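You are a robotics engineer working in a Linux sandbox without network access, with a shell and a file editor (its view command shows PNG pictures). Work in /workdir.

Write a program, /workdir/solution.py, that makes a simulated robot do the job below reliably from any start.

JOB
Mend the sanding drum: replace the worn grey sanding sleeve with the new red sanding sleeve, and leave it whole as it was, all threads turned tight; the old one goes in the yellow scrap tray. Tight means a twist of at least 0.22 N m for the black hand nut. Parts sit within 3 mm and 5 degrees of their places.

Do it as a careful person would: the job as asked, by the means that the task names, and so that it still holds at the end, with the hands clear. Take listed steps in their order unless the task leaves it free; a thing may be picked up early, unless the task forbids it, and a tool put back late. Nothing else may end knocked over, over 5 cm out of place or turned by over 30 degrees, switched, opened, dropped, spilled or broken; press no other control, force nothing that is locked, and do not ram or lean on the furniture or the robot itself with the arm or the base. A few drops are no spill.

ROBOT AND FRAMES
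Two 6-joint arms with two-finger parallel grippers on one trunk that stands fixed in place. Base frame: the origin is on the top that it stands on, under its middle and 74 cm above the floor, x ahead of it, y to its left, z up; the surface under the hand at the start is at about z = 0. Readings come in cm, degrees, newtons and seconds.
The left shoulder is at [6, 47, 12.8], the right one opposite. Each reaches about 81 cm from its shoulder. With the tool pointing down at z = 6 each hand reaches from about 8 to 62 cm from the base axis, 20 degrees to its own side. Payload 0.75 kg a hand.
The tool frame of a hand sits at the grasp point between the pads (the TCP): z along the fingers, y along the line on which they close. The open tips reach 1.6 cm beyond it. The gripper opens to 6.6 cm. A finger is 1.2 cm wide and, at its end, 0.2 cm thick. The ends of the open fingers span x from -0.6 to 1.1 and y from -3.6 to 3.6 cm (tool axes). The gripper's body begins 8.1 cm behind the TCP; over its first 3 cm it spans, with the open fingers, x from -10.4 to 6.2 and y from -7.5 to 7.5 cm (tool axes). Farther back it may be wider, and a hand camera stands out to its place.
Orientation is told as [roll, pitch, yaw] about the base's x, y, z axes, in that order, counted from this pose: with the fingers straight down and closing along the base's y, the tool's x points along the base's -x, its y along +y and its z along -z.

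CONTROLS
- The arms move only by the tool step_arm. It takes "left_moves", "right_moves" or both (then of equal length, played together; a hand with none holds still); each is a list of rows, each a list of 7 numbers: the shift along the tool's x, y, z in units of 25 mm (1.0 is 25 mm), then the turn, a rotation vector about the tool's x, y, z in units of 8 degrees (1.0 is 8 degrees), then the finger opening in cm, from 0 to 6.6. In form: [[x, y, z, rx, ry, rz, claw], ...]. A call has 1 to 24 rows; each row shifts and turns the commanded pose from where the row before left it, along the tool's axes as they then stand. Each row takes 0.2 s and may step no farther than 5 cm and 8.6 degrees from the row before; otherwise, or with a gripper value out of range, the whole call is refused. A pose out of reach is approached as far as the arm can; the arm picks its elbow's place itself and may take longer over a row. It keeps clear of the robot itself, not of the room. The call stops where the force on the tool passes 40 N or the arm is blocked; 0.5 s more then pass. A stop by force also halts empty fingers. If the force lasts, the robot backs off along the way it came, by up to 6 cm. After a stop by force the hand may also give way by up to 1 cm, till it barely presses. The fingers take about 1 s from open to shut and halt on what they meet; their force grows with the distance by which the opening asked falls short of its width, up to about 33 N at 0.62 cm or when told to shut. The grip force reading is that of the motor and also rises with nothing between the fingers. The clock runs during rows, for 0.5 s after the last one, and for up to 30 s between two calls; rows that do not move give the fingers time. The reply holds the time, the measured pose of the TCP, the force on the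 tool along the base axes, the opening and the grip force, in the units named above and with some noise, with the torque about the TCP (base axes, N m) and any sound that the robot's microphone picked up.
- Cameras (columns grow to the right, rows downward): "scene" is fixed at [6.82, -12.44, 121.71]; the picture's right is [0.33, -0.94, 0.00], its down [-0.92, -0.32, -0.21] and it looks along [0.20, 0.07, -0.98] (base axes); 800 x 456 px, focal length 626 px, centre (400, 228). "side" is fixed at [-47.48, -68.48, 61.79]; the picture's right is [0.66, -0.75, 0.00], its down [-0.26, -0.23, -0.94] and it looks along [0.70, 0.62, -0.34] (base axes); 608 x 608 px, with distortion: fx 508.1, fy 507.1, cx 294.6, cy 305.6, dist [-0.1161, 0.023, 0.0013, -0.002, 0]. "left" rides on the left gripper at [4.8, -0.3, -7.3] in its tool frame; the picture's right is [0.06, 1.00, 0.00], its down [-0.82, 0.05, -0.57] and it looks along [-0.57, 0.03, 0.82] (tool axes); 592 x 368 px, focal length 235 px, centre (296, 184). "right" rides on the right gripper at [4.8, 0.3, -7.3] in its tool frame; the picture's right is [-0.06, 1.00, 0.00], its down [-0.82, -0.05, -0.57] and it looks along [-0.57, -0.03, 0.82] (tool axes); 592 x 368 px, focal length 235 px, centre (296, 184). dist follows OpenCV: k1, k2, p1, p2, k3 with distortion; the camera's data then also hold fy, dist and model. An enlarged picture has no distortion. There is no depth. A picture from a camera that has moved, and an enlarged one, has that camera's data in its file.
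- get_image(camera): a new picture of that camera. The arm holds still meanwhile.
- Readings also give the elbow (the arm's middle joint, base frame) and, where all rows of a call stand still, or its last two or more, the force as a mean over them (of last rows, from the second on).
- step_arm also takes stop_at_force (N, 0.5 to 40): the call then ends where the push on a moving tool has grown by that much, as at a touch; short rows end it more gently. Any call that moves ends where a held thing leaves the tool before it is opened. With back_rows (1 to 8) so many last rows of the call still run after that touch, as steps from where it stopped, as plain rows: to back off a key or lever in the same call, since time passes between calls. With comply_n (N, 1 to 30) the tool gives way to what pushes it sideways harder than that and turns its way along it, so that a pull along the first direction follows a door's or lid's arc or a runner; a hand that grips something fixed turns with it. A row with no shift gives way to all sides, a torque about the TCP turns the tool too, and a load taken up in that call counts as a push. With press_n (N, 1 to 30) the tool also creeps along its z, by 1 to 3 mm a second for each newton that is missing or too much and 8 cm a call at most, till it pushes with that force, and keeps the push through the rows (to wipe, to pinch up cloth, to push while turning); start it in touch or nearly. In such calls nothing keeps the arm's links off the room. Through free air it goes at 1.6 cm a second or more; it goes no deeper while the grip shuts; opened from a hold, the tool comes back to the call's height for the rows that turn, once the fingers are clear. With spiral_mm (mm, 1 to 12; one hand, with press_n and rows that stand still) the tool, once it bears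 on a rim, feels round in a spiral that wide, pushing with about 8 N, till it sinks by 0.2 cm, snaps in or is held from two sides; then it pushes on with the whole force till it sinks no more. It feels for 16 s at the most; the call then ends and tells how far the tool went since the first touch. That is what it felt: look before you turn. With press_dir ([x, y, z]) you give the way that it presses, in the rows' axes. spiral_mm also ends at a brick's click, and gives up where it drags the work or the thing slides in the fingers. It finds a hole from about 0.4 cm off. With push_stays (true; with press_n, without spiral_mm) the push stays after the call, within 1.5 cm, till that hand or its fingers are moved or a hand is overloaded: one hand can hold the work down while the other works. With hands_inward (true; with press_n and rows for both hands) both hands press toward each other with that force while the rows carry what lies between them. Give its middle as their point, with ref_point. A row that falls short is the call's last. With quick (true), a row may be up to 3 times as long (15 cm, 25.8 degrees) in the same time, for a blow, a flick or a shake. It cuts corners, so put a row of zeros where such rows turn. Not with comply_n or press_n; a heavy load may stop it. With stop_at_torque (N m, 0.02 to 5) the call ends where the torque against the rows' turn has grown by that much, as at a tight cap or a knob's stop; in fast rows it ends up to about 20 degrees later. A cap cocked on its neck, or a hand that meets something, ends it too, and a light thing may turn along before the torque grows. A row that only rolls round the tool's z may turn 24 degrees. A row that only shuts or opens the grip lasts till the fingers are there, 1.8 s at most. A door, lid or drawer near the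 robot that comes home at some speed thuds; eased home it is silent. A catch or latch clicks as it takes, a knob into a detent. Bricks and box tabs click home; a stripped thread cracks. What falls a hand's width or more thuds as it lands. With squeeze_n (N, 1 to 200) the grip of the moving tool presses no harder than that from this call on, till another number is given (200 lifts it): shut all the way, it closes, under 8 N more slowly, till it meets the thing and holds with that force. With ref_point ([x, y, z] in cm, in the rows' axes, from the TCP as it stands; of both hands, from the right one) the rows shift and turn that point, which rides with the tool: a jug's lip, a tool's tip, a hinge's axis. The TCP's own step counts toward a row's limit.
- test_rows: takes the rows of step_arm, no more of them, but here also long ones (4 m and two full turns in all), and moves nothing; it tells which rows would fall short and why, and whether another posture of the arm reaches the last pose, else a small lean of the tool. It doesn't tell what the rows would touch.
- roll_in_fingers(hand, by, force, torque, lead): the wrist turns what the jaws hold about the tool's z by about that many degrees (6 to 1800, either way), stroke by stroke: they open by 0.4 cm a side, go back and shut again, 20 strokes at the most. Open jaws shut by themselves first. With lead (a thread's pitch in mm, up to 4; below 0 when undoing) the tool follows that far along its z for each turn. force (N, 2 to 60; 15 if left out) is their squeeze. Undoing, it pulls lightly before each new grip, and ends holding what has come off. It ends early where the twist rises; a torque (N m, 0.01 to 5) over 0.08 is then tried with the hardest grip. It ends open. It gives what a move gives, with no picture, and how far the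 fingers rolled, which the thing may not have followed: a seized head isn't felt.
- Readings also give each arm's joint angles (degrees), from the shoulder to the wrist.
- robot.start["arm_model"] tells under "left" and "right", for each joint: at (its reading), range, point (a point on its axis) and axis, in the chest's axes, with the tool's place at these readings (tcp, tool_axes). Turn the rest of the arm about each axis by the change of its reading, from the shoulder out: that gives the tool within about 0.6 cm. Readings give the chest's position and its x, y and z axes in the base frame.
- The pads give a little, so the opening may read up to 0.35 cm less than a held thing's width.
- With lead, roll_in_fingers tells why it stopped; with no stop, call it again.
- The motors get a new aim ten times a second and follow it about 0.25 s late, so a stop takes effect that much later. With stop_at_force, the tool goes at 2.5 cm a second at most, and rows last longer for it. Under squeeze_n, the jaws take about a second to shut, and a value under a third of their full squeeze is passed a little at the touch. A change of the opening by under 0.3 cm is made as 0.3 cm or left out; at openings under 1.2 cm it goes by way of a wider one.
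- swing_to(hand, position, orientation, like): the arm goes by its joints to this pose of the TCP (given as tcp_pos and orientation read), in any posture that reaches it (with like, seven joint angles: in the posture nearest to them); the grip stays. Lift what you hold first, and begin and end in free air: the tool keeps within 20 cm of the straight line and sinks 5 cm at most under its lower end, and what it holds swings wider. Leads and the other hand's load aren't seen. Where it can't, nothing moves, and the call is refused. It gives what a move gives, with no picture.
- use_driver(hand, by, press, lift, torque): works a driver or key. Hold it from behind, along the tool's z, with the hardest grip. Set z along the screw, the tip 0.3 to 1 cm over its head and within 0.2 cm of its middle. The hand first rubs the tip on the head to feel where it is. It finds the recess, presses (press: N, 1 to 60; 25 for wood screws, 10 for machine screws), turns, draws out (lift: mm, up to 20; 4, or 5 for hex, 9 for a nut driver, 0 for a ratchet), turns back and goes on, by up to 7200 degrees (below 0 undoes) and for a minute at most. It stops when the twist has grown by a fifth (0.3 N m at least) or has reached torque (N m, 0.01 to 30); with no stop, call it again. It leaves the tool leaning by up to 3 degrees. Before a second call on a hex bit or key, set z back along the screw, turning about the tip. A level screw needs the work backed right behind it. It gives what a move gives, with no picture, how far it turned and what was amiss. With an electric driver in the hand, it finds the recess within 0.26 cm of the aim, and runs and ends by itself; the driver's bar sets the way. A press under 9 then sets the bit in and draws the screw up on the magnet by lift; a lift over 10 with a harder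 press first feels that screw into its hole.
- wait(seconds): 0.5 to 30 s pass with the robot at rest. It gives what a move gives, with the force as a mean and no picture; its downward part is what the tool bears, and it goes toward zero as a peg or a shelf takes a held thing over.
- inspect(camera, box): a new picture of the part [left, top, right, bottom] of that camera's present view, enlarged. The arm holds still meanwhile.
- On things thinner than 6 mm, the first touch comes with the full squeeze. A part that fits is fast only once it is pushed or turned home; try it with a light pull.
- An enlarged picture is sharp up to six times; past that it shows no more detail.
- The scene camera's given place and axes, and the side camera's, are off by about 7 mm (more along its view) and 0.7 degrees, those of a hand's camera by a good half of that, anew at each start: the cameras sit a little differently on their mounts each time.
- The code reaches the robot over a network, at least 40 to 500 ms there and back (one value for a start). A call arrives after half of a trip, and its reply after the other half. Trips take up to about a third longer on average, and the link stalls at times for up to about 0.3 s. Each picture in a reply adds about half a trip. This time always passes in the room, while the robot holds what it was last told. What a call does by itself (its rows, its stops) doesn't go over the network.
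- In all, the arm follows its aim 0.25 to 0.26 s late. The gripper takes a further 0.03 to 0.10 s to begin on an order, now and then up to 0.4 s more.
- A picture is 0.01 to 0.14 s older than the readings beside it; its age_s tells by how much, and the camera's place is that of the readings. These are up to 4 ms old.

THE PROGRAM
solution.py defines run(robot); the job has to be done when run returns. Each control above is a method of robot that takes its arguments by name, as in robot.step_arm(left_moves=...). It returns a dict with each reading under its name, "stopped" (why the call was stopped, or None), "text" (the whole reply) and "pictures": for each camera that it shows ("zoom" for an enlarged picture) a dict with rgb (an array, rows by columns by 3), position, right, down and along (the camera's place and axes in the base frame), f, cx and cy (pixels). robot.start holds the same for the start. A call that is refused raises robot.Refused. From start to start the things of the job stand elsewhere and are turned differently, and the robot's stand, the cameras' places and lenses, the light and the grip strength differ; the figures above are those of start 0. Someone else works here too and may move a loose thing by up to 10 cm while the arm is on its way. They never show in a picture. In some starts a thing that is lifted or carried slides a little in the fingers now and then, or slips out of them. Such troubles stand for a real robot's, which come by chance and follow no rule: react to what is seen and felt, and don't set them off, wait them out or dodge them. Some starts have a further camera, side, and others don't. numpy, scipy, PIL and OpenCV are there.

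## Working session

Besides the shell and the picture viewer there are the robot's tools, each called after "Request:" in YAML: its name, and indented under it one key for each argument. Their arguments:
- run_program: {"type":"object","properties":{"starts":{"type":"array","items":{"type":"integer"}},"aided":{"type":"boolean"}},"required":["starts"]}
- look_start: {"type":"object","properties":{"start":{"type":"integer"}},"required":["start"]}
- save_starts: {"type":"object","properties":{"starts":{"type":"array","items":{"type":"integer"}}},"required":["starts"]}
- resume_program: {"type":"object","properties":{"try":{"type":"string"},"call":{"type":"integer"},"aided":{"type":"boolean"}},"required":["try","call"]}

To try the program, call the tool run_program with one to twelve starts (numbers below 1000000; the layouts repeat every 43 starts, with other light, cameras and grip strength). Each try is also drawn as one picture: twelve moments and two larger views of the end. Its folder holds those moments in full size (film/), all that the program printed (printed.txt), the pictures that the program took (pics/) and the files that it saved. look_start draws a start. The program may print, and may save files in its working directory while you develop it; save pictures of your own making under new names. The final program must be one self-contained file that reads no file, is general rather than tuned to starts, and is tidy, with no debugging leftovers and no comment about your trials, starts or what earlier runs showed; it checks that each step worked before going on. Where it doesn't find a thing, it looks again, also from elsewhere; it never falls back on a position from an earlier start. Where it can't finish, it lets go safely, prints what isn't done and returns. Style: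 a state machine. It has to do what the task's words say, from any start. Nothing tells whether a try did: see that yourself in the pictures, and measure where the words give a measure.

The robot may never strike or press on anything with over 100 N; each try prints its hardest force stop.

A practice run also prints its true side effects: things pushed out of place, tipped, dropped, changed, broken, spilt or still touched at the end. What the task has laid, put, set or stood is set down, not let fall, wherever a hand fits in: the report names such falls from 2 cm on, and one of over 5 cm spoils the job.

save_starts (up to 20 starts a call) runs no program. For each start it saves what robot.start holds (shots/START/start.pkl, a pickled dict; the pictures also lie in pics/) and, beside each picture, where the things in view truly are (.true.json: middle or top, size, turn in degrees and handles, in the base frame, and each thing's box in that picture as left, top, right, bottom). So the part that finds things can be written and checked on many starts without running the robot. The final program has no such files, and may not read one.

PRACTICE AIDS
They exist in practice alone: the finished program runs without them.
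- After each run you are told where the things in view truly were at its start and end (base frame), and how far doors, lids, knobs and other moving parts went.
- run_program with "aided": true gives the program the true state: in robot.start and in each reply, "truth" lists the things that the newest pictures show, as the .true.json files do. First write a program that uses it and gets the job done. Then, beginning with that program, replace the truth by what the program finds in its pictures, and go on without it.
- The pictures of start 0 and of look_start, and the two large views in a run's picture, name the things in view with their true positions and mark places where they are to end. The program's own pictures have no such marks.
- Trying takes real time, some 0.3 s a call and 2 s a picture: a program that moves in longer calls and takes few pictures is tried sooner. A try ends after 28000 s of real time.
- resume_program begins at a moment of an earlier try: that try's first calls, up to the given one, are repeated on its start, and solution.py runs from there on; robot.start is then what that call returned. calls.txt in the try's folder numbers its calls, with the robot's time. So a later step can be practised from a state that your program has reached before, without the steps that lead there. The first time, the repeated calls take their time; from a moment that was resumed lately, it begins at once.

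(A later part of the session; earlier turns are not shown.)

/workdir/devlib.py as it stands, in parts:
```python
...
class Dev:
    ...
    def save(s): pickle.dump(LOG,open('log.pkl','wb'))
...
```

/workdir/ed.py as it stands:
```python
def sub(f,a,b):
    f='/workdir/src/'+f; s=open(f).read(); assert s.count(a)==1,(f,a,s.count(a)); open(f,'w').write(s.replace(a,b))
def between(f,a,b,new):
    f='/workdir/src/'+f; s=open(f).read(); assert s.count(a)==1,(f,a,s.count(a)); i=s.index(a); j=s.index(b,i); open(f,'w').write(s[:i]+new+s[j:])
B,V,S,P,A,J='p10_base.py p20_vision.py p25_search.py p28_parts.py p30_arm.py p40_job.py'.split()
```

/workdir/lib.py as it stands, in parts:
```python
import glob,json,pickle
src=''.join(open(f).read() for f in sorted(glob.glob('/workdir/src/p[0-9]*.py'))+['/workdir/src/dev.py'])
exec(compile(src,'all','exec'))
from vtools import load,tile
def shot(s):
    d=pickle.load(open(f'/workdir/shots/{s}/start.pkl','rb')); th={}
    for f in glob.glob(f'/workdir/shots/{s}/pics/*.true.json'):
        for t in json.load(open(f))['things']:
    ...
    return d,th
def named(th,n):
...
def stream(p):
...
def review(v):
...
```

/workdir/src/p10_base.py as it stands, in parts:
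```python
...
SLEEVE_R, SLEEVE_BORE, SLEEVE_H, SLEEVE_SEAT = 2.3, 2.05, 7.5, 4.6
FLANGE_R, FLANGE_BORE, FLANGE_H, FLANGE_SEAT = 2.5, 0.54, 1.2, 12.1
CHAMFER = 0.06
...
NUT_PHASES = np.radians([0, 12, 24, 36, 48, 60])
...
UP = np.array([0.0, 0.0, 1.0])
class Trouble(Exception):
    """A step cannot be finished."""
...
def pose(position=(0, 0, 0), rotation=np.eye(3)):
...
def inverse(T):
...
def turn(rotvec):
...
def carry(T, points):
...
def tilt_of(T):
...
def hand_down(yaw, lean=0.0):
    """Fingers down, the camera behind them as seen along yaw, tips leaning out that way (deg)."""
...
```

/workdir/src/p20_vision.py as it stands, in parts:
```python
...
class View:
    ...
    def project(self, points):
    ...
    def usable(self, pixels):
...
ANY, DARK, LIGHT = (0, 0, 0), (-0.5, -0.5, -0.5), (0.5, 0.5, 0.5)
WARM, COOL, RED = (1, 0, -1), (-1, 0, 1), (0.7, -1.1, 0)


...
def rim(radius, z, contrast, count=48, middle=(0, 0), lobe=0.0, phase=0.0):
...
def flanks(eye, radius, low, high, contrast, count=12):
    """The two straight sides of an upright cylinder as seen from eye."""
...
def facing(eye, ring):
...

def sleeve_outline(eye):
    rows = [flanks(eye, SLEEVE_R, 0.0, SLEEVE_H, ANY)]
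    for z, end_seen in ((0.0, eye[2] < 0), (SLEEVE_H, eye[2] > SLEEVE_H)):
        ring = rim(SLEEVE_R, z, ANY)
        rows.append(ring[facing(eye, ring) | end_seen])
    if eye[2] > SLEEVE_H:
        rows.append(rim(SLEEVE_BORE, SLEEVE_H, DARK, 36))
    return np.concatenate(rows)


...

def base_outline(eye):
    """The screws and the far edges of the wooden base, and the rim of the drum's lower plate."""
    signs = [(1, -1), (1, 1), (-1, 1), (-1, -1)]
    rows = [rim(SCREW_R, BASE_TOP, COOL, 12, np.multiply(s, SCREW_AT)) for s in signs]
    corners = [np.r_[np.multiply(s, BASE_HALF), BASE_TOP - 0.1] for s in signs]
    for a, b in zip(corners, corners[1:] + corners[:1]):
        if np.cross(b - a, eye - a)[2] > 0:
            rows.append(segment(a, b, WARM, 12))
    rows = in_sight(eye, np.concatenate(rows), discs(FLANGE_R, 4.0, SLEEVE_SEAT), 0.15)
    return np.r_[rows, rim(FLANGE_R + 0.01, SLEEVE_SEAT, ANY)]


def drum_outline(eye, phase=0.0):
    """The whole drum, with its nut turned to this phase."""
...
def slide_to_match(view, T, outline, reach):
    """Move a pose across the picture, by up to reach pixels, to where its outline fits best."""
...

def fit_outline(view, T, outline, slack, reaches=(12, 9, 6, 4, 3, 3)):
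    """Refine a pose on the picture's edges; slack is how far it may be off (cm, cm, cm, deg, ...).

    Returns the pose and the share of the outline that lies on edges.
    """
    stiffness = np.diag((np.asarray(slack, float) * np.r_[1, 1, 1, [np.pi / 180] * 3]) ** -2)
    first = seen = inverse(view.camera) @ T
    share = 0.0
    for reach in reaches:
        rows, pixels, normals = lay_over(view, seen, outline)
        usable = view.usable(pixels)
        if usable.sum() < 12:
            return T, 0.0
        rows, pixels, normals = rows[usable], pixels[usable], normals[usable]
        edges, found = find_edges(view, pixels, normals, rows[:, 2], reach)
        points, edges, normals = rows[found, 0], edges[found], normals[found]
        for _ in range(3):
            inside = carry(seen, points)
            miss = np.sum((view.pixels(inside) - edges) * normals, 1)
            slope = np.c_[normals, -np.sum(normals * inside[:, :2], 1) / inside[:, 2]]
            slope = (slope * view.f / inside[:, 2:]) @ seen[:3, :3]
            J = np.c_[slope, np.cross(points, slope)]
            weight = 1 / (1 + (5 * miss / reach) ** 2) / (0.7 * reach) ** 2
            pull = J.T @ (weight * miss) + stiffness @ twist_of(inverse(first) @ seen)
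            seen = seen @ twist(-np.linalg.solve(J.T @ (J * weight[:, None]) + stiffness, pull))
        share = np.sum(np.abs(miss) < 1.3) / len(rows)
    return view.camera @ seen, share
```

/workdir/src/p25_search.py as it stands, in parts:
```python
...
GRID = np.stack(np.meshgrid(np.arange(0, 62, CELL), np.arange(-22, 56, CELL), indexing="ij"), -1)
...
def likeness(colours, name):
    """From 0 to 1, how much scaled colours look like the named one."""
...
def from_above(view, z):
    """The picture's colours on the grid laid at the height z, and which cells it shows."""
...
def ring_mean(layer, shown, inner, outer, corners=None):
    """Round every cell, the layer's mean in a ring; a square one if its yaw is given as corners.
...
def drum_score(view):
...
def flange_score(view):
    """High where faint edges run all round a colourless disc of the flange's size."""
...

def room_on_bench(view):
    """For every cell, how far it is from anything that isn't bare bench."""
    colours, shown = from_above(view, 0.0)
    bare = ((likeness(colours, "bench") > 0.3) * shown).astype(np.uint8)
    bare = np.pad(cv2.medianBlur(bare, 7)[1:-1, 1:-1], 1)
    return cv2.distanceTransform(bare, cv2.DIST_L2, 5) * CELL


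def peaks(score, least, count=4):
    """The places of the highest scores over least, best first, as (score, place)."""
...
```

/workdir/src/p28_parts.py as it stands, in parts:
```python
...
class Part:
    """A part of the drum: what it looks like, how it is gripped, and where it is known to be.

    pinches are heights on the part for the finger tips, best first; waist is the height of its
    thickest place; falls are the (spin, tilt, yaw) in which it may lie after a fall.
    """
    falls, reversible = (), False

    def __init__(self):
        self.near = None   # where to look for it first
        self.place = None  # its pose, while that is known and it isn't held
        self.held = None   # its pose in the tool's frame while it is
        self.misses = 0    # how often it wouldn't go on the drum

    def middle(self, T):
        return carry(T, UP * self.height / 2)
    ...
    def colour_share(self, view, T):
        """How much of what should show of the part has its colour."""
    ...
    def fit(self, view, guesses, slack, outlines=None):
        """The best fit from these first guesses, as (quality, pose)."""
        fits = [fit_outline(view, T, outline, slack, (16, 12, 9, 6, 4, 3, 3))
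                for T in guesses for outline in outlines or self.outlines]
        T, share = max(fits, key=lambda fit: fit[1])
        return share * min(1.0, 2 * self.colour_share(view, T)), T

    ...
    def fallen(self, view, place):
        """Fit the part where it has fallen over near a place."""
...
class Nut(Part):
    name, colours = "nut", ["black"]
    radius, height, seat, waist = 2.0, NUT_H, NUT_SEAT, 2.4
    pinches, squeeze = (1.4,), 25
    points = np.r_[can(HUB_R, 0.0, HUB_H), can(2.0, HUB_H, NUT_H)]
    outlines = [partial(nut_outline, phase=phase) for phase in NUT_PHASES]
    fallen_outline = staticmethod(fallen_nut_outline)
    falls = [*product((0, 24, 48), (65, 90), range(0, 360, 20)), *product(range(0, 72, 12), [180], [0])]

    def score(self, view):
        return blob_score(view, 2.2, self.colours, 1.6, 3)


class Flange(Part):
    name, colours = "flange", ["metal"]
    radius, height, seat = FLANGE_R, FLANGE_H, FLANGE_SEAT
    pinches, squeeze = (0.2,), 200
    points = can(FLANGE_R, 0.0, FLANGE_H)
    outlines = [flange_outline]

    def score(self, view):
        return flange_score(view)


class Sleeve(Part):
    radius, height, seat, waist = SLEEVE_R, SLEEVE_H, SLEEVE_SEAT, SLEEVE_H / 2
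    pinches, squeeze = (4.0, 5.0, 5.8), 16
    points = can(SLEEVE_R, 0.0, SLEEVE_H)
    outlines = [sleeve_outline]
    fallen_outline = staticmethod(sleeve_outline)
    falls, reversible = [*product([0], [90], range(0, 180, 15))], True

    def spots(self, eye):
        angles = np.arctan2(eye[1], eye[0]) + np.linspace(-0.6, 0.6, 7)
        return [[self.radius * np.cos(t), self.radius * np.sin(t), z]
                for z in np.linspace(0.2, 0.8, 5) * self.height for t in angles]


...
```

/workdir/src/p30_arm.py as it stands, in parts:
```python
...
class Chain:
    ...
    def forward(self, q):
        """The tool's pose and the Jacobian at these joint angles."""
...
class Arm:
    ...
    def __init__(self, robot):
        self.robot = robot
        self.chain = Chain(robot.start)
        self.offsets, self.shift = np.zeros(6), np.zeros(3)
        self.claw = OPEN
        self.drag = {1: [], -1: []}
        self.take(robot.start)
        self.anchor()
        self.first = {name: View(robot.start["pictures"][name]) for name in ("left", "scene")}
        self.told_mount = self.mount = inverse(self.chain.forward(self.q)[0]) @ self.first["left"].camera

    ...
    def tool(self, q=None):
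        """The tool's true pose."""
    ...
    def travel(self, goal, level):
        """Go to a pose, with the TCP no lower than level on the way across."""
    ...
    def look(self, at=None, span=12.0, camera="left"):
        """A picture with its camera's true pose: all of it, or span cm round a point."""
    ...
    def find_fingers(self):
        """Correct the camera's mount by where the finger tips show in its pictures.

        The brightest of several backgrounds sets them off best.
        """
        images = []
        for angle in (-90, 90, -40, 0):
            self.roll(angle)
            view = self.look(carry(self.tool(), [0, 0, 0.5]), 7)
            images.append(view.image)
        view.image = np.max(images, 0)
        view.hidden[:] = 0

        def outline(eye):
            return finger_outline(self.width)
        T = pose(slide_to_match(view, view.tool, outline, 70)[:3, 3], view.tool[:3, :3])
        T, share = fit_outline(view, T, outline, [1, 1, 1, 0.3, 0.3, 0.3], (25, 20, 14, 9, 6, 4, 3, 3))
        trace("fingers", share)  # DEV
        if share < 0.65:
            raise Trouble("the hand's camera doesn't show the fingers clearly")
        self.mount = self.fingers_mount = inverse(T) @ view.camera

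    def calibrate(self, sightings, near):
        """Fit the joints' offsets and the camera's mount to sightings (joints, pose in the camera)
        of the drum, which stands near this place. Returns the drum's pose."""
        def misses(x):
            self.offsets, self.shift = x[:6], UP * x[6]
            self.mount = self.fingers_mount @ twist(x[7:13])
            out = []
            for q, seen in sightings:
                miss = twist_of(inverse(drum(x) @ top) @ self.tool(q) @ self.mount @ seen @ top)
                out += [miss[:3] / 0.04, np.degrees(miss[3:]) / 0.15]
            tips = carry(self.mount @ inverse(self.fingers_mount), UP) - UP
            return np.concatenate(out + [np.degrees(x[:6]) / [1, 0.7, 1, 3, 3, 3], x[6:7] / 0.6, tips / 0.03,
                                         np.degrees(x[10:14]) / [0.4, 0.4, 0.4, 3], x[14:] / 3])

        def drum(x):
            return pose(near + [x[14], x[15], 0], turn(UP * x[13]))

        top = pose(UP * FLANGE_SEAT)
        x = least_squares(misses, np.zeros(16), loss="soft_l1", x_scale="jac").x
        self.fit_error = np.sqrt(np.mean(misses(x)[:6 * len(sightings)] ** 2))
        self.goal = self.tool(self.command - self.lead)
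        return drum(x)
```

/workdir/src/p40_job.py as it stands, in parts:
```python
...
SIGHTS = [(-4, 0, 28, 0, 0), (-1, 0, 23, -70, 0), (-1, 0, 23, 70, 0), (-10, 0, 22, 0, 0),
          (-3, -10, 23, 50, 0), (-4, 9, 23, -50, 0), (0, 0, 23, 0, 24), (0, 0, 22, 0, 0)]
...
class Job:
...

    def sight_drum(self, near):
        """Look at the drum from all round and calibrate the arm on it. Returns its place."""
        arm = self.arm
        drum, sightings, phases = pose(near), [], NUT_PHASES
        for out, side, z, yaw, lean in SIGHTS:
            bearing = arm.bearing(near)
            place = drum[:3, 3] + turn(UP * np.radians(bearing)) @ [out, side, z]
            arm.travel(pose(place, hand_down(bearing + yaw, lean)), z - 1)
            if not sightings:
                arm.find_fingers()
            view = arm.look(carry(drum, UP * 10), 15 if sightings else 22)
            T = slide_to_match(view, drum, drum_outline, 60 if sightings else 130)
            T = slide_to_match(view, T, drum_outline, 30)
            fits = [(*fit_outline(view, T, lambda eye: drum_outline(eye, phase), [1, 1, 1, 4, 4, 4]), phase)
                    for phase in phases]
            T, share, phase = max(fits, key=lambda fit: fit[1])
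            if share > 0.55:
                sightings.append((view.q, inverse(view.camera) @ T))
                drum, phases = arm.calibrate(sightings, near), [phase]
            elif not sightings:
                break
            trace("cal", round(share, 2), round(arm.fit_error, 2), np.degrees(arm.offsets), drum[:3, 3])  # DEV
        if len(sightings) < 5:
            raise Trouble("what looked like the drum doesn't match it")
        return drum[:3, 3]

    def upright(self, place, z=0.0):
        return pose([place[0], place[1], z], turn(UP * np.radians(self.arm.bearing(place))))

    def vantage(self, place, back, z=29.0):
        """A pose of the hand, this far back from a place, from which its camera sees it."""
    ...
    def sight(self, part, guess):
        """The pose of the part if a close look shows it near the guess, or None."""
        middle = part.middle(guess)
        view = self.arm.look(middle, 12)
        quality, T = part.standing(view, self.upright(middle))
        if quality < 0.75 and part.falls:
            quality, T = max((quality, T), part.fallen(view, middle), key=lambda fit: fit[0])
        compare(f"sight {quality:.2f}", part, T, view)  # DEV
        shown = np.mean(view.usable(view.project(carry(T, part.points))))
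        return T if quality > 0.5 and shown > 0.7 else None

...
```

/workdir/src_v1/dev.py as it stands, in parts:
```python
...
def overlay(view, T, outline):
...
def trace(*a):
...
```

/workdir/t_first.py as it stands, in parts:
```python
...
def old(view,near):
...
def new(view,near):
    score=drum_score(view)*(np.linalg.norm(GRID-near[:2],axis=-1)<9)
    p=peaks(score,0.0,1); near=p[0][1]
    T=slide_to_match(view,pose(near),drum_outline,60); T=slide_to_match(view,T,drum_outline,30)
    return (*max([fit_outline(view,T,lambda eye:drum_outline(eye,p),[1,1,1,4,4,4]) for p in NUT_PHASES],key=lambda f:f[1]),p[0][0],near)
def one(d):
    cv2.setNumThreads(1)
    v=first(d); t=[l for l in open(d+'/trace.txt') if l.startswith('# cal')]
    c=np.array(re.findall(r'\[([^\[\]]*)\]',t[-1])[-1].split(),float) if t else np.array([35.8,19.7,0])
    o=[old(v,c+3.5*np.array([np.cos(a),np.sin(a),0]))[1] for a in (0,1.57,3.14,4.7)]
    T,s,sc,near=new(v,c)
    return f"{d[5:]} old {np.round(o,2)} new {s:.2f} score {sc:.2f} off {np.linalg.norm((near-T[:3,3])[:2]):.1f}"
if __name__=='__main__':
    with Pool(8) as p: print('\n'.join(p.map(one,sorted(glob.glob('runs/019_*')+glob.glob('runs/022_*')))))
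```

```bash
cd /workdir && python3 - <<'E'
import glob,re,numpy as np
S=[];F=[]
for d in sorted(glob.glob('runs/01[3-9]_*')+glob.glob('runs/02*_*')):
    try: t=[l.split() for l in open(d+'/trace.txt') if l.startswith('# cal')]
    except: continue
    if len(t)<8: continue
    s=[float(a[2]) for a in t[-8:]]; S.append(s); F.append((float(t[-1][3]),d[5:],min(s),int(np.argmin(s))))
S=np.array(S); print(len(S),'min per sight',S.min(0),'5%',np.percentile(S,5,0).round(2),'med',np.median(S,0))
print(sorted(F)[-10:]); print(np.median([f[0] for f in F]))
E
cat >> t_first.py <<'E'
E
python3 - <<'E'
import re
s=open('/workdir/t_first.py').read()
s=s.replace('''    T=slide_to_match(view,pose(near),drum_outline,60); T=slide_to_match(view,T,drum_outline,30)
    return (*max([fit_outline(view,T,lambda eye:drum_outline(eye,p),[1,1,1,4,4,4]) for p in NUT_PHASES],key=lambda f:f[1]),p[0][0],near)''','''    T=slide_to_match(view,pose(near),drum_outline,60); T=slide_to_match(view,T,drum_outline,30)
    fits=[fit_outline(view,T,lambda eye:drum_outline(eye,p),[1,1,1,4,4,4],r) for p in NUT_PHASES for r in ((12,9,6,4,3,3),(24,20,16,12,9,6,4,3,3))]
    T,s=max(fits,key=lambda f:f[1])
    fits=[fit_outline(view,T,lambda eye:drum_outline(eye,p),[1,1,1,4,4,4]) for p in NUT_PHASES]
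    return (max(fits,key=lambda f:f[1])[0],np.array([s,max(f[1] for f in fits)]),p[0][0],near)''')
s=s.replace("o=[old(v,c+3.5*np.array([np.cos(a),np.sin(a),0]))[1] for a in (0,1.57,3.14,4.7)]","o=[]").replace("old {np.round(o,2)} new {s:.2f}","{s}")
s=s.replace("glob.glob('runs/019_*')+glob.glob('runs/022_*')","glob.glob('runs/019_*')+glob.glob('runs/022_*')+glob.glob('runs/020_*')+glob.glob('runs/018_*')").replace("'\\n'.join","' | '.join")
open('/workdir/t_first.py','w').write(s)
E
OMP_NUM_THREADS=1 OPENBLAS_NUM_THREADS=1 python3 t_first.py
```

```text
72 min per sight [0.56 0.59 0.6  0.6  0.67 0.66 0.28 0.62] 5% [0.71 0.71 0.84 0.83 0.8  0.78 0.73 0.77] med [0.82  0.78  0.89  0.895 0.9   0.865 0.88  0.83 ]
[(0.8, '021_start31', 0.82, 1), (0.82, '017_start26', 0.74, 0), (0.84, '018_start26', 0.74, 0), (1.0, '015_start22', 0.7, 1), (1.08, '022_start108', 0.69, 1), (1.28, '013_start12', 0.74, 0), (1.28, '016_start26', 0.77, 1), (1.48, '014_start11', 0.74, 1), (1.56, '013_start1', 0.6, 0), (2.45, '019_start39', 0.33, 6)]
0.615
018_start24 [0.81 0.81] score 0.66 off 0.7 | 018_start26 [0.75 0.75] score 0.67 off 0.3 | 018_start27 [0.85 0.85] score 0.66 off 0.6 | 018_start28 [0.81 0.81] score 0.71 off 0.8 | 019_start28 [0.83 0.82] score 0.71 off 0.8 | 019_start29 [0.8  0.75] score 0.63 off 0.6 | 019_start30 [0.84 0.83] score 0.65 off 0.6 | 019_start31 [0.83 0.84] score 0.69 off 0.6 | 019_start32 [0.83 0.85] score 0.70 off 0.3 | 019_start33 [0.86 0.85] score 0.70 off 0.4 | 019_start35 [0.85 0.85] score 0.66 off 0.5 | 019_start36 [0.83 0.84] score 0.67 off 0.7 | 019_start37 [0.85 0.85] score 0.67 off 0.4 | 019_start38 [0.79 0.79] score 0.61 off 0.7 | 019_start39 [0.91 0.92] score 0.61 off 1.3 | 020_start23 [0.85 0.84] score 0.68 off 0.5 | 020_start29 [0.81 0.77] score 0.63 off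 0.6 | 020_start32 [0.83 0.83] score 0.70 off 0.3 | 020_start34 [0.77 0.76] score 0.66 off 0.7 | 020_start35 [0.8  0.78] score 0.66 off 0.5 | 020_start36 [0.84 0.82] score 0.67 off 0.7 | 020_start37 [0.82 0.83] score 0.67 off 0.4 | 022_start100 [0.8  0.81] score 0.67 off 0.5 | 022_start101 [0.86 0.86] score 0.69 off 0.6 | 022_start102 [0.8  0.81] score 0.68 off 0.6 | 022_start103 [0.85 0.84] score 0.64 off 0.3 | 022_start104 [0.83 0.84] score 0.67 off 0.6 | 022_start105 [0.79 0.76] score 0.66 off 0.3 | 022_start106 [0.8  0.81] score 0.63 off 0.7 | 022_start107 [0.91 0.91] score 0.70 off 0.7 | 022_start108 [0.87 0.86] score 0.65 off 0.9 | 022_start109 [0.83 0.85] score 0.69 off 0.6 | 022_start110 [0.8  0.78] score 0.61 off 0.7 | 022_start111 [0.74 0.73] score 0.64 off 0.7
```

```bash
cd /workdir && python3 - <<'E'
from ed import *
between(J,'''    def sight_drum(self, near):''','''    def upright(self''','''    def sight_drum(self, near):
        """Look at the drum from all round and calibrate the arm on it. Returns its place."""
        arm, sightings = self.arm, []
        bearing = arm.bearing(near)
        arm.travel(self.vantage(near, 4), 28)
        arm.find_fingers()
        found = peaks(drum_score(arm.look()) * (np.linalg.norm(GRID - near[:2], axis=-1) < 12), 0.3, 1)
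        if not found:
            raise Trouble("the drum isn't where it seemed to be")
        near = found[0][1]
        drum = pose(near)
        for out, side, z, yaw, lean in SIGHTS:
            place = drum[:3, 3] + turn(UP * np.radians(bearing)) @ [out, side, z]
            arm.travel(pose(place, hand_down(bearing + yaw, lean)), z - 2)
            view = arm.look(carry(drum, UP * 10), 15 if sightings else 22)
            T, share = fit_drum(view, drum)
            if share > 0.62:
                sightings.append((view.q, inverse(view.camera) @ T))
                drum, agreeing = arm.calibrate(sightings, near)
                trace("cal", round(share, 2), agreeing, np.degrees(arm.offsets), drum[:3, 3])  # DEV
        if not sightings or agreeing < 5:
            raise Trouble("what looked like the drum doesn't match it")
        return drum[:3, 3]

''')
sub(V,'''        share = np.sum(np.abs(miss) < 1.3) / len(rows)
    return view.camera @ seen, share
''','''        share = np.sum(np.abs(miss) < 1.3) / len(rows)
    return view.camera @ seen, share


def fit_drum(view, T):
    """The whole drum's pose near T, and the share of its outline that lies on edges."""
    for reach in (60, 30):
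        T = slide_to_match(view, T, drum_outline, reach)
    fits = [fit_outline(view, T, partial(drum_outline, phase=phase), [1, 1, 1, 4, 4, 4], REACHES[first:])
            for phase in NUT_PHASES for first in (0, 3)]
    return max(fits, key=lambda fit: fit[1])
''')
sub(V,"def fit_outline(view, T, outline, slack, reaches=(12, 9, 6, 4, 3, 3)):","def fit_outline(view, T, outline, slack, reaches):")
sub(V,'''WARM, COOL, RED = (1, 0, -1), (-1, 0, 1), (0.7, -1.1, 0)
''','''WARM, COOL = (1, 0, -1), (-1, 0, 1)
REACHES = (24, 20, 16, 12, 9, 6, 4, 3, 3)  # how far edges are sought in each round of a fit, in pixels
''')
sub(P,"fit_outline(view, T, outline, slack, (16, 12, 9, 6, 4, 3, 3))","fit_outline(view, T, outline, slack, REACHES[2:])")
sub(A,"[1, 1, 1, 0.3, 0.3, 0.3], (25, 20, 14, 9, 6, 4, 3, 3))","[1, 1, 1, 0.3, 0.3, 0.3], REACHES)")
sub(A,'''        of the drum, which stands near this place. Returns the drum's pose."""''','''        of the drum, which stands near this place. Returns the drum's pose and how many agree."""''')
between(A,'''        x = least_squares(misses''','''        self.goal = self.tool(self.command''','''        x = np.zeros(16)
        for loss in ("soft_l1", "cauchy"):
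            x = least_squares(misses, x, loss=loss, f_scale=1.5, x_scale="jac").x
        errors = np.sqrt(np.mean(misses(x)[:6 * len(sightings)].reshape(-1, 6) ** 2, 1))
        trace("errors", errors)  # DEV
''')
sub(A,"        return drum(x)\n","        return drum(x), np.sum(errors < 1.8)\n")
sub(A,"self.told_mount = self.mount = inverse(self.chain.forward(self.q)[0]) @ self.first[\"left\"].camera","self.told_mount = inverse(self.chain.forward(self.q)[0]) @ self.first[\"left\"].camera\n        self.mount = self.fingers_mount = self.told_mount")
E
grep -n "RED\|LIGHT" src/p*.py | cut -c1-100; grep -E "^# (LOST|TROUBLE)" -B3 runs/022_start102/trace.txt | head -8 | cut -c1-140
python3 - <<'E'
from lib import *
from PIL import Image
vs=[v for v in stream('runs/022_start102/views.pkl') if v['tag']=='wide']
out=[]
for v in vs[-9:]:
    w=review(v); p=w.project(np.array([28.2,47.3,2.4])); print(v['n'],w.tool[:3,3],p,w.usable(p[None]))
    if w.usable(p[None])[0]:
        im=w.rgb.copy(); cv2.circle(im,tuple(p.astype(int)),45,(255,0,0),1); out.append(im)
Image.fromarray(np.hstack(out[:2])).save('viz/a.png')
E
```

```text
src/p20_vision.py:55:ANY, DARK, LIGHT = (0, 0, 0), (-0.5, -0.5, -0.5), (0.5, 0.5, 0.5)
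286 inspect {'camera': 'left', 'box': [117, 43, 470, 263]}
# held 0.90 [ 0.16 -0.03 -0.23] [0.01 2.48] flange [33.29 35.64  3.27] 4.0 | true [33.1, 35.6, 3.3] 4 
287 step_arm n9  t490.2 [33.67, 35.21, 19.04] [0.3, 1.8, 9.0] F[1.6, -0.2, 1.7] Mz-0.01 w0.0 g21.9 ['heard: thud', 'stopped in row 9 (left h
# TROUBLE fit_flange the arm stopped: stopped in row 9 (left hand): the held thing left the tool; the commanded pose is now the measured one
288 step_arm n5  t491.9 [33.67, 35.22, 19.03] [0.3, 1.8, 9.0] F[2.3, -0.6, 0.9] Mz-0.01 w0.0 g21.8 
# LOST flange [33.77 35.26 17.51]
--
# sight 0.23 flange [59.61  7.55  0.59] 0.0 | true [28.2, 47.3, 2.4] 90 
522 [29.63 36.92 28.68] [371.4   37.23] [ True]
528 [30.69 40.25 28.63] [346.84  46.63] [ True]
534 [25.56 30.75 28.63] [421.96   8.36] [ True]
540 [45.51 36.28 28.6 ] [ 385.03 -192.15] [False]
547 [18.89 25.13 28.66] [485.97 -58.82] [False]
553 [37.32 20.59 28.81] [ 513.37 -293.6 ] [False]
559 [11.68 22.23 28.58] [ 540.12 -154.84] [False]
565 [26.38 11.63 28.93] [ 647.43 -479.82] [False]
571 [14.76  6.83 28.86] [ 839.22 -847.  ] [False]
```

View /workdir/viz/a.png

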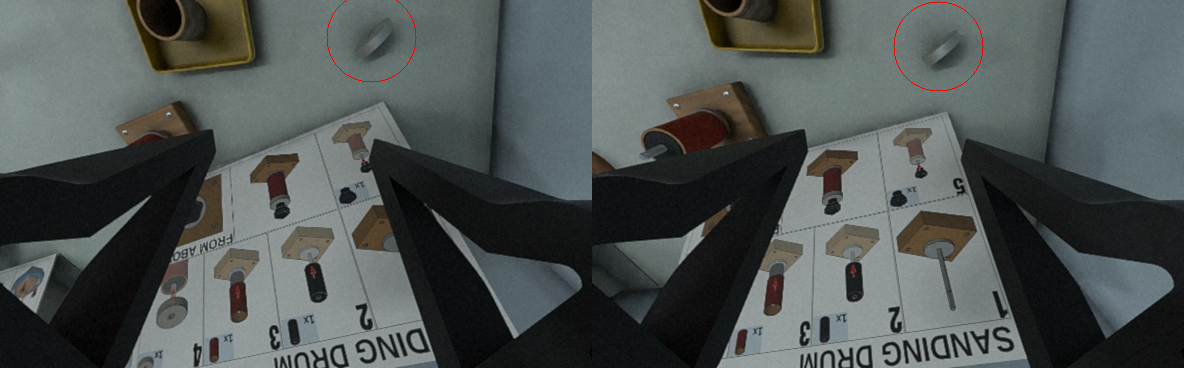

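```bash
cd /workdir && python3 - <<'E'
from ed import *
sub(V,"ANY, DARK, LIGHT = (0, 0, 0), (-0.5, -0.5, -0.5), (0.5, 0.5, 0.5)\nWARM, COOL = (1, 0, -1), (-1, 0, 1)","ANY, DARK, WARM, COOL = (0, 0, 0), (-0.5, -0.5, -0.5), (1, 0, -1), (-1, 0, 1)")
between(V,'''def sleeve_outline(eye):''','''def base_outline(eye):''','''def tube_outline(eye, radius, bore, height, bore_contrast=ANY):
    rows = [flanks(eye, radius, 0.0, height, ANY, 3 + int(1.2 * height))]
    for z, end_seen in ((0.0, eye[2] < 0), (height, eye[2] > height)):
        ring = rim(radius, z, ANY)
        rows.append(ring[facing(eye, ring) | end_seen])
        if end_seen:
            rows.append(rim(bore, z, bore_contrast, int(9 + 13 * bore)))
    return np.concatenate(rows)


def flange_outline(eye):
    lower = rim(FLANGE_R, CHAMFER, ANY)
    return np.r_[rim(FLANGE_R - CHAMFER, FLANGE_H, ANY), rim(FLANGE_BORE, FLANGE_H, ANY, 16),
                 lower[facing(eye, lower)]]


sleeve_outline = partial(tube_outline, radius=SLEEVE_R, bore=SLEEVE_BORE, height=SLEEVE_H, bore_contrast=DARK)
fallen_flange_outline = partial(tube_outline, radius=FLANGE_R - CHAMFER / 2, bore=FLANGE_BORE, height=FLANGE_H)


''')
sub(S,'''def room_on_bench(view):''','''def speck_score(view):
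    """High where something small and colourless stands by itself on plain ground."""
    colours, shown = from_above(view, 2.0)
    logs = np.log(colours.mean(-1) + 0.05)
    detail = np.abs(cv2.GaussianBlur(logs, (0, 0), 1.0) - cv2.GaussianBlur(logs, (0, 0), 4.0))
    detail, shown = np.minimum(detail / 0.05, 1), cv2.erode(shown, np.ones((9, 9)))
    return (ring_mean(detail * likeness(colours, "metal"), shown, 0, 2.4)
            - 2 * ring_mean(detail, shown, 4, 5.2) - 0.5 * ring_mean(1 - shown, np.ones_like(shown), 0, 4))


def room_on_bench(view):''')
sub(P,'''    radius, height, seat = FLANGE_R, FLANGE_H, FLANGE_SEAT
''','''    radius, height, seat, waist = FLANGE_R, FLANGE_H, FLANGE_SEAT, FLANGE_H / 2
''')
sub(P,'''    outlines = [flange_outline]

    def score(self, view):
        return flange_score(view)''','''    outlines = [flange_outline]
    fallen_outline = staticmethod(fallen_flange_outline)

    def score(self, view):
        return np.maximum(flange_score(view), speck_score(view) / 2)''')
sub(P,'''    falls, reversible = [*product([0], [90], range(0, 180, 15))], True

''','''
''')
sub(P,"    falls, reversible = (), False\n","    falls, reversible = [*product([0], [90], range(0, 180, 15))], True\n")
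sub(P,'''*product(range(0, 72, 12), [180], [0])]
''','''*product(range(0, 72, 12), [180], [0])]
    reversible = False
''')
sub(J,"if quality < 0.75 and part.falls:","if quality < 0.75:")
E
python3 - <<'E'
from lib import *
vs=[v for v in stream('runs/022_start102/views.pkl') if v['tag']=='wide']
for v in vs[-9:]:
    w=review(v); print(v['n'],[(round(float(s),2),p[:2].round(1).tolist()) for s,p in peaks(speck_score(w),0.1,3)],'| disc',[(round(float(s),2),p[:2].round(1).tolist()) for s,p in peaks(flange_score(w),0.15,2)])
# flat flanges must not be taken for fallen ones, and the other way round
f=Flange(); n=0
for d in sorted(glob.glob('runs/022_*')):
    for v in stream(d+'/views.pkl'):
        if v.get('part')=='flange' and v['tag'].startswith('sight') and n<26:
            t=named(v['truth'],'flange'); true=np.linalg.norm(np.array(t['centre'])-f.middle(v['T']))<2.5
            if not true and n%2 and 'start102' in d: n+=0
            if 'start102' in d and v['n']>340: continue
            w=review(v); q,T=f.fallen(w,f.middle(v['T'])); n+=1
            print(d[-3:],v['tag'][6:],'T' if true else 'F',round(q,2),end=' | ')
E
for r in 019 020 021 022; do python3 stats.py $r | grep -o -E "slide [a-z ]+ -?[0-9.]+"; done | sort | awk '{printf "%s; ", $0}' | sed 's/slide //g'
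```

```text
522 [(0.49, [29.4, 48.0])] | disc [(0.72, [28.8, 48.0]), (0.44, [55.6, 39.0])]
528 [(0.49, [29.2, 48.0])] | disc [(0.7, [29.0, 48.2]), (0.42, [55.4, 37.2])]
534 [(0.23, [47.0, -21.0]), (0.17, [41.4, -10.4]), (0.12, [29.4, 46.8])] | disc [(0.47, [57.8, 26.4]), (0.43, [56.6, 52.6])]
540 [(0.19, [61.6, 37.4])] | disc [(0.34, [54.6, 40.4]), (0.34, [46.4, 39.6])]
547 [(0.28, [47.0, -21.2]), (0.17, [58.2, -21.2])] | disc [(0.44, [9.4, 15.0]), (0.42, [44.0, 40.6])]
553 [(0.17, [61.2, -7.8]), (0.11, [21.4, -18.2]), (0.1, [54.2, -21.4])] | disc [(0.42, [54.0, 11.6]), (0.36, [43.6, 35.4])]
559 [(0.19, [9.2, 14.6]), (0.19, [46.8, -21.4]), (0.17, [58.2, 19.8])] | disc [(0.48, [9.6, 14.4]), (0.38, [40.0, 24.4])]
565 [(0.24, [46.8, -21.2]), (0.13, [40.6, 6.2])] | disc [(0.42, [53.8, 18.8]), (0.41, [58.2, 20.4])]
571 [] | disc [(0.43, [59.0, 7.6]), (0.29, [9.6, 5.2])]
100 0.81 T 0.22 | 101 0.78 T 0.23 | 102 0.73 T 0.27 | 102 0.24 T 0.26 | 102 0.23 F 0.52 | 102 0.31 F 0.33 | 102 0.14 F 0.52 | 102 0.23 T 0.25 | 102 0.23 F 0.39 | 102 0.26 F 0.31 | 102 0.30 F 0.65 | 102 0.29 T 0.46 | 102 0.10 F 0.19 | 102 0.13 F 0.61 | 102 0.14 F 0.21 | 102 0.19 F 0.67 | 102 0.07 F 0.19 | 102 0.20 F 0.43 | 102 0.15 F 0.49 | 102 0.09 F 0.11 | 102 0.16 F 0.18 | 102 0.09 F 0.57 | 102 0.14 F 0.2 | 102 0.08 F 0.14 | 102 0.07 F 0.18 | 102 0.14 F 0.73 | flange -0.3; flange -0.39; flange -0.54; flange -0.61; flange -0.98; nut -0.26; nut -0.26; nut -0.55; nut -0.78; nut -1.0; worn sleeve -0.4; worn sleeve -0.49; 
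```

```bash
cd /workdir && python3 - <<'E'
from lib import *
from PIL import Image
f=Flange(); ims=[]
for v in stream('runs/022_start102/views.pkl'):
    if v.get('part')=='flange' and v['tag'].startswith('sight') and v['n']>290 and len(ims)<4:
        if np.linalg.norm(np.array([28.2,47.3])-f.middle(v['T'])[:2])>3: continue
        w=review(v); q,T=f.fallen(w,f.middle(v['T'])); print(v['n'],round(q,2),f.middle(v['T']),f.middle(T),tilt_of(T),f.colour_share(w,T),w.camera[:3,3])
        w.rgb=np.clip(w.rgb*1.6,0,255).astype(np.uint8); ims.append(overlay(w,T,fallen_flange_outline))
Image.fromarray(np.vstack([np.hstack(ims[:2]),np.hstack(ims[2:])])).save('viz/a.png')
E
```

```text
294 0.26 [28.85 47.75  0.6 ] [29.4  47.31  2.47] 89.4103141055005 0.9526718 [25.31 38.64 36.13]
300 0.25 [28.8  47.81  0.59] [28.72 47.79  2.57] 89.76773989127018 0.8890128 [26.21 41.32 36.31]
306 0.46 [28.52 47.56  0.61] [28.48 47.1   2.59] 89.49947980696025 0.99127644 [21.88 33.37 36.44]
352 0.25 [28.89 47.85  0.59] [28.86 47.95  2.46] 91.35947745424211 0.91623497 [25.53 38.49 36.54]
```

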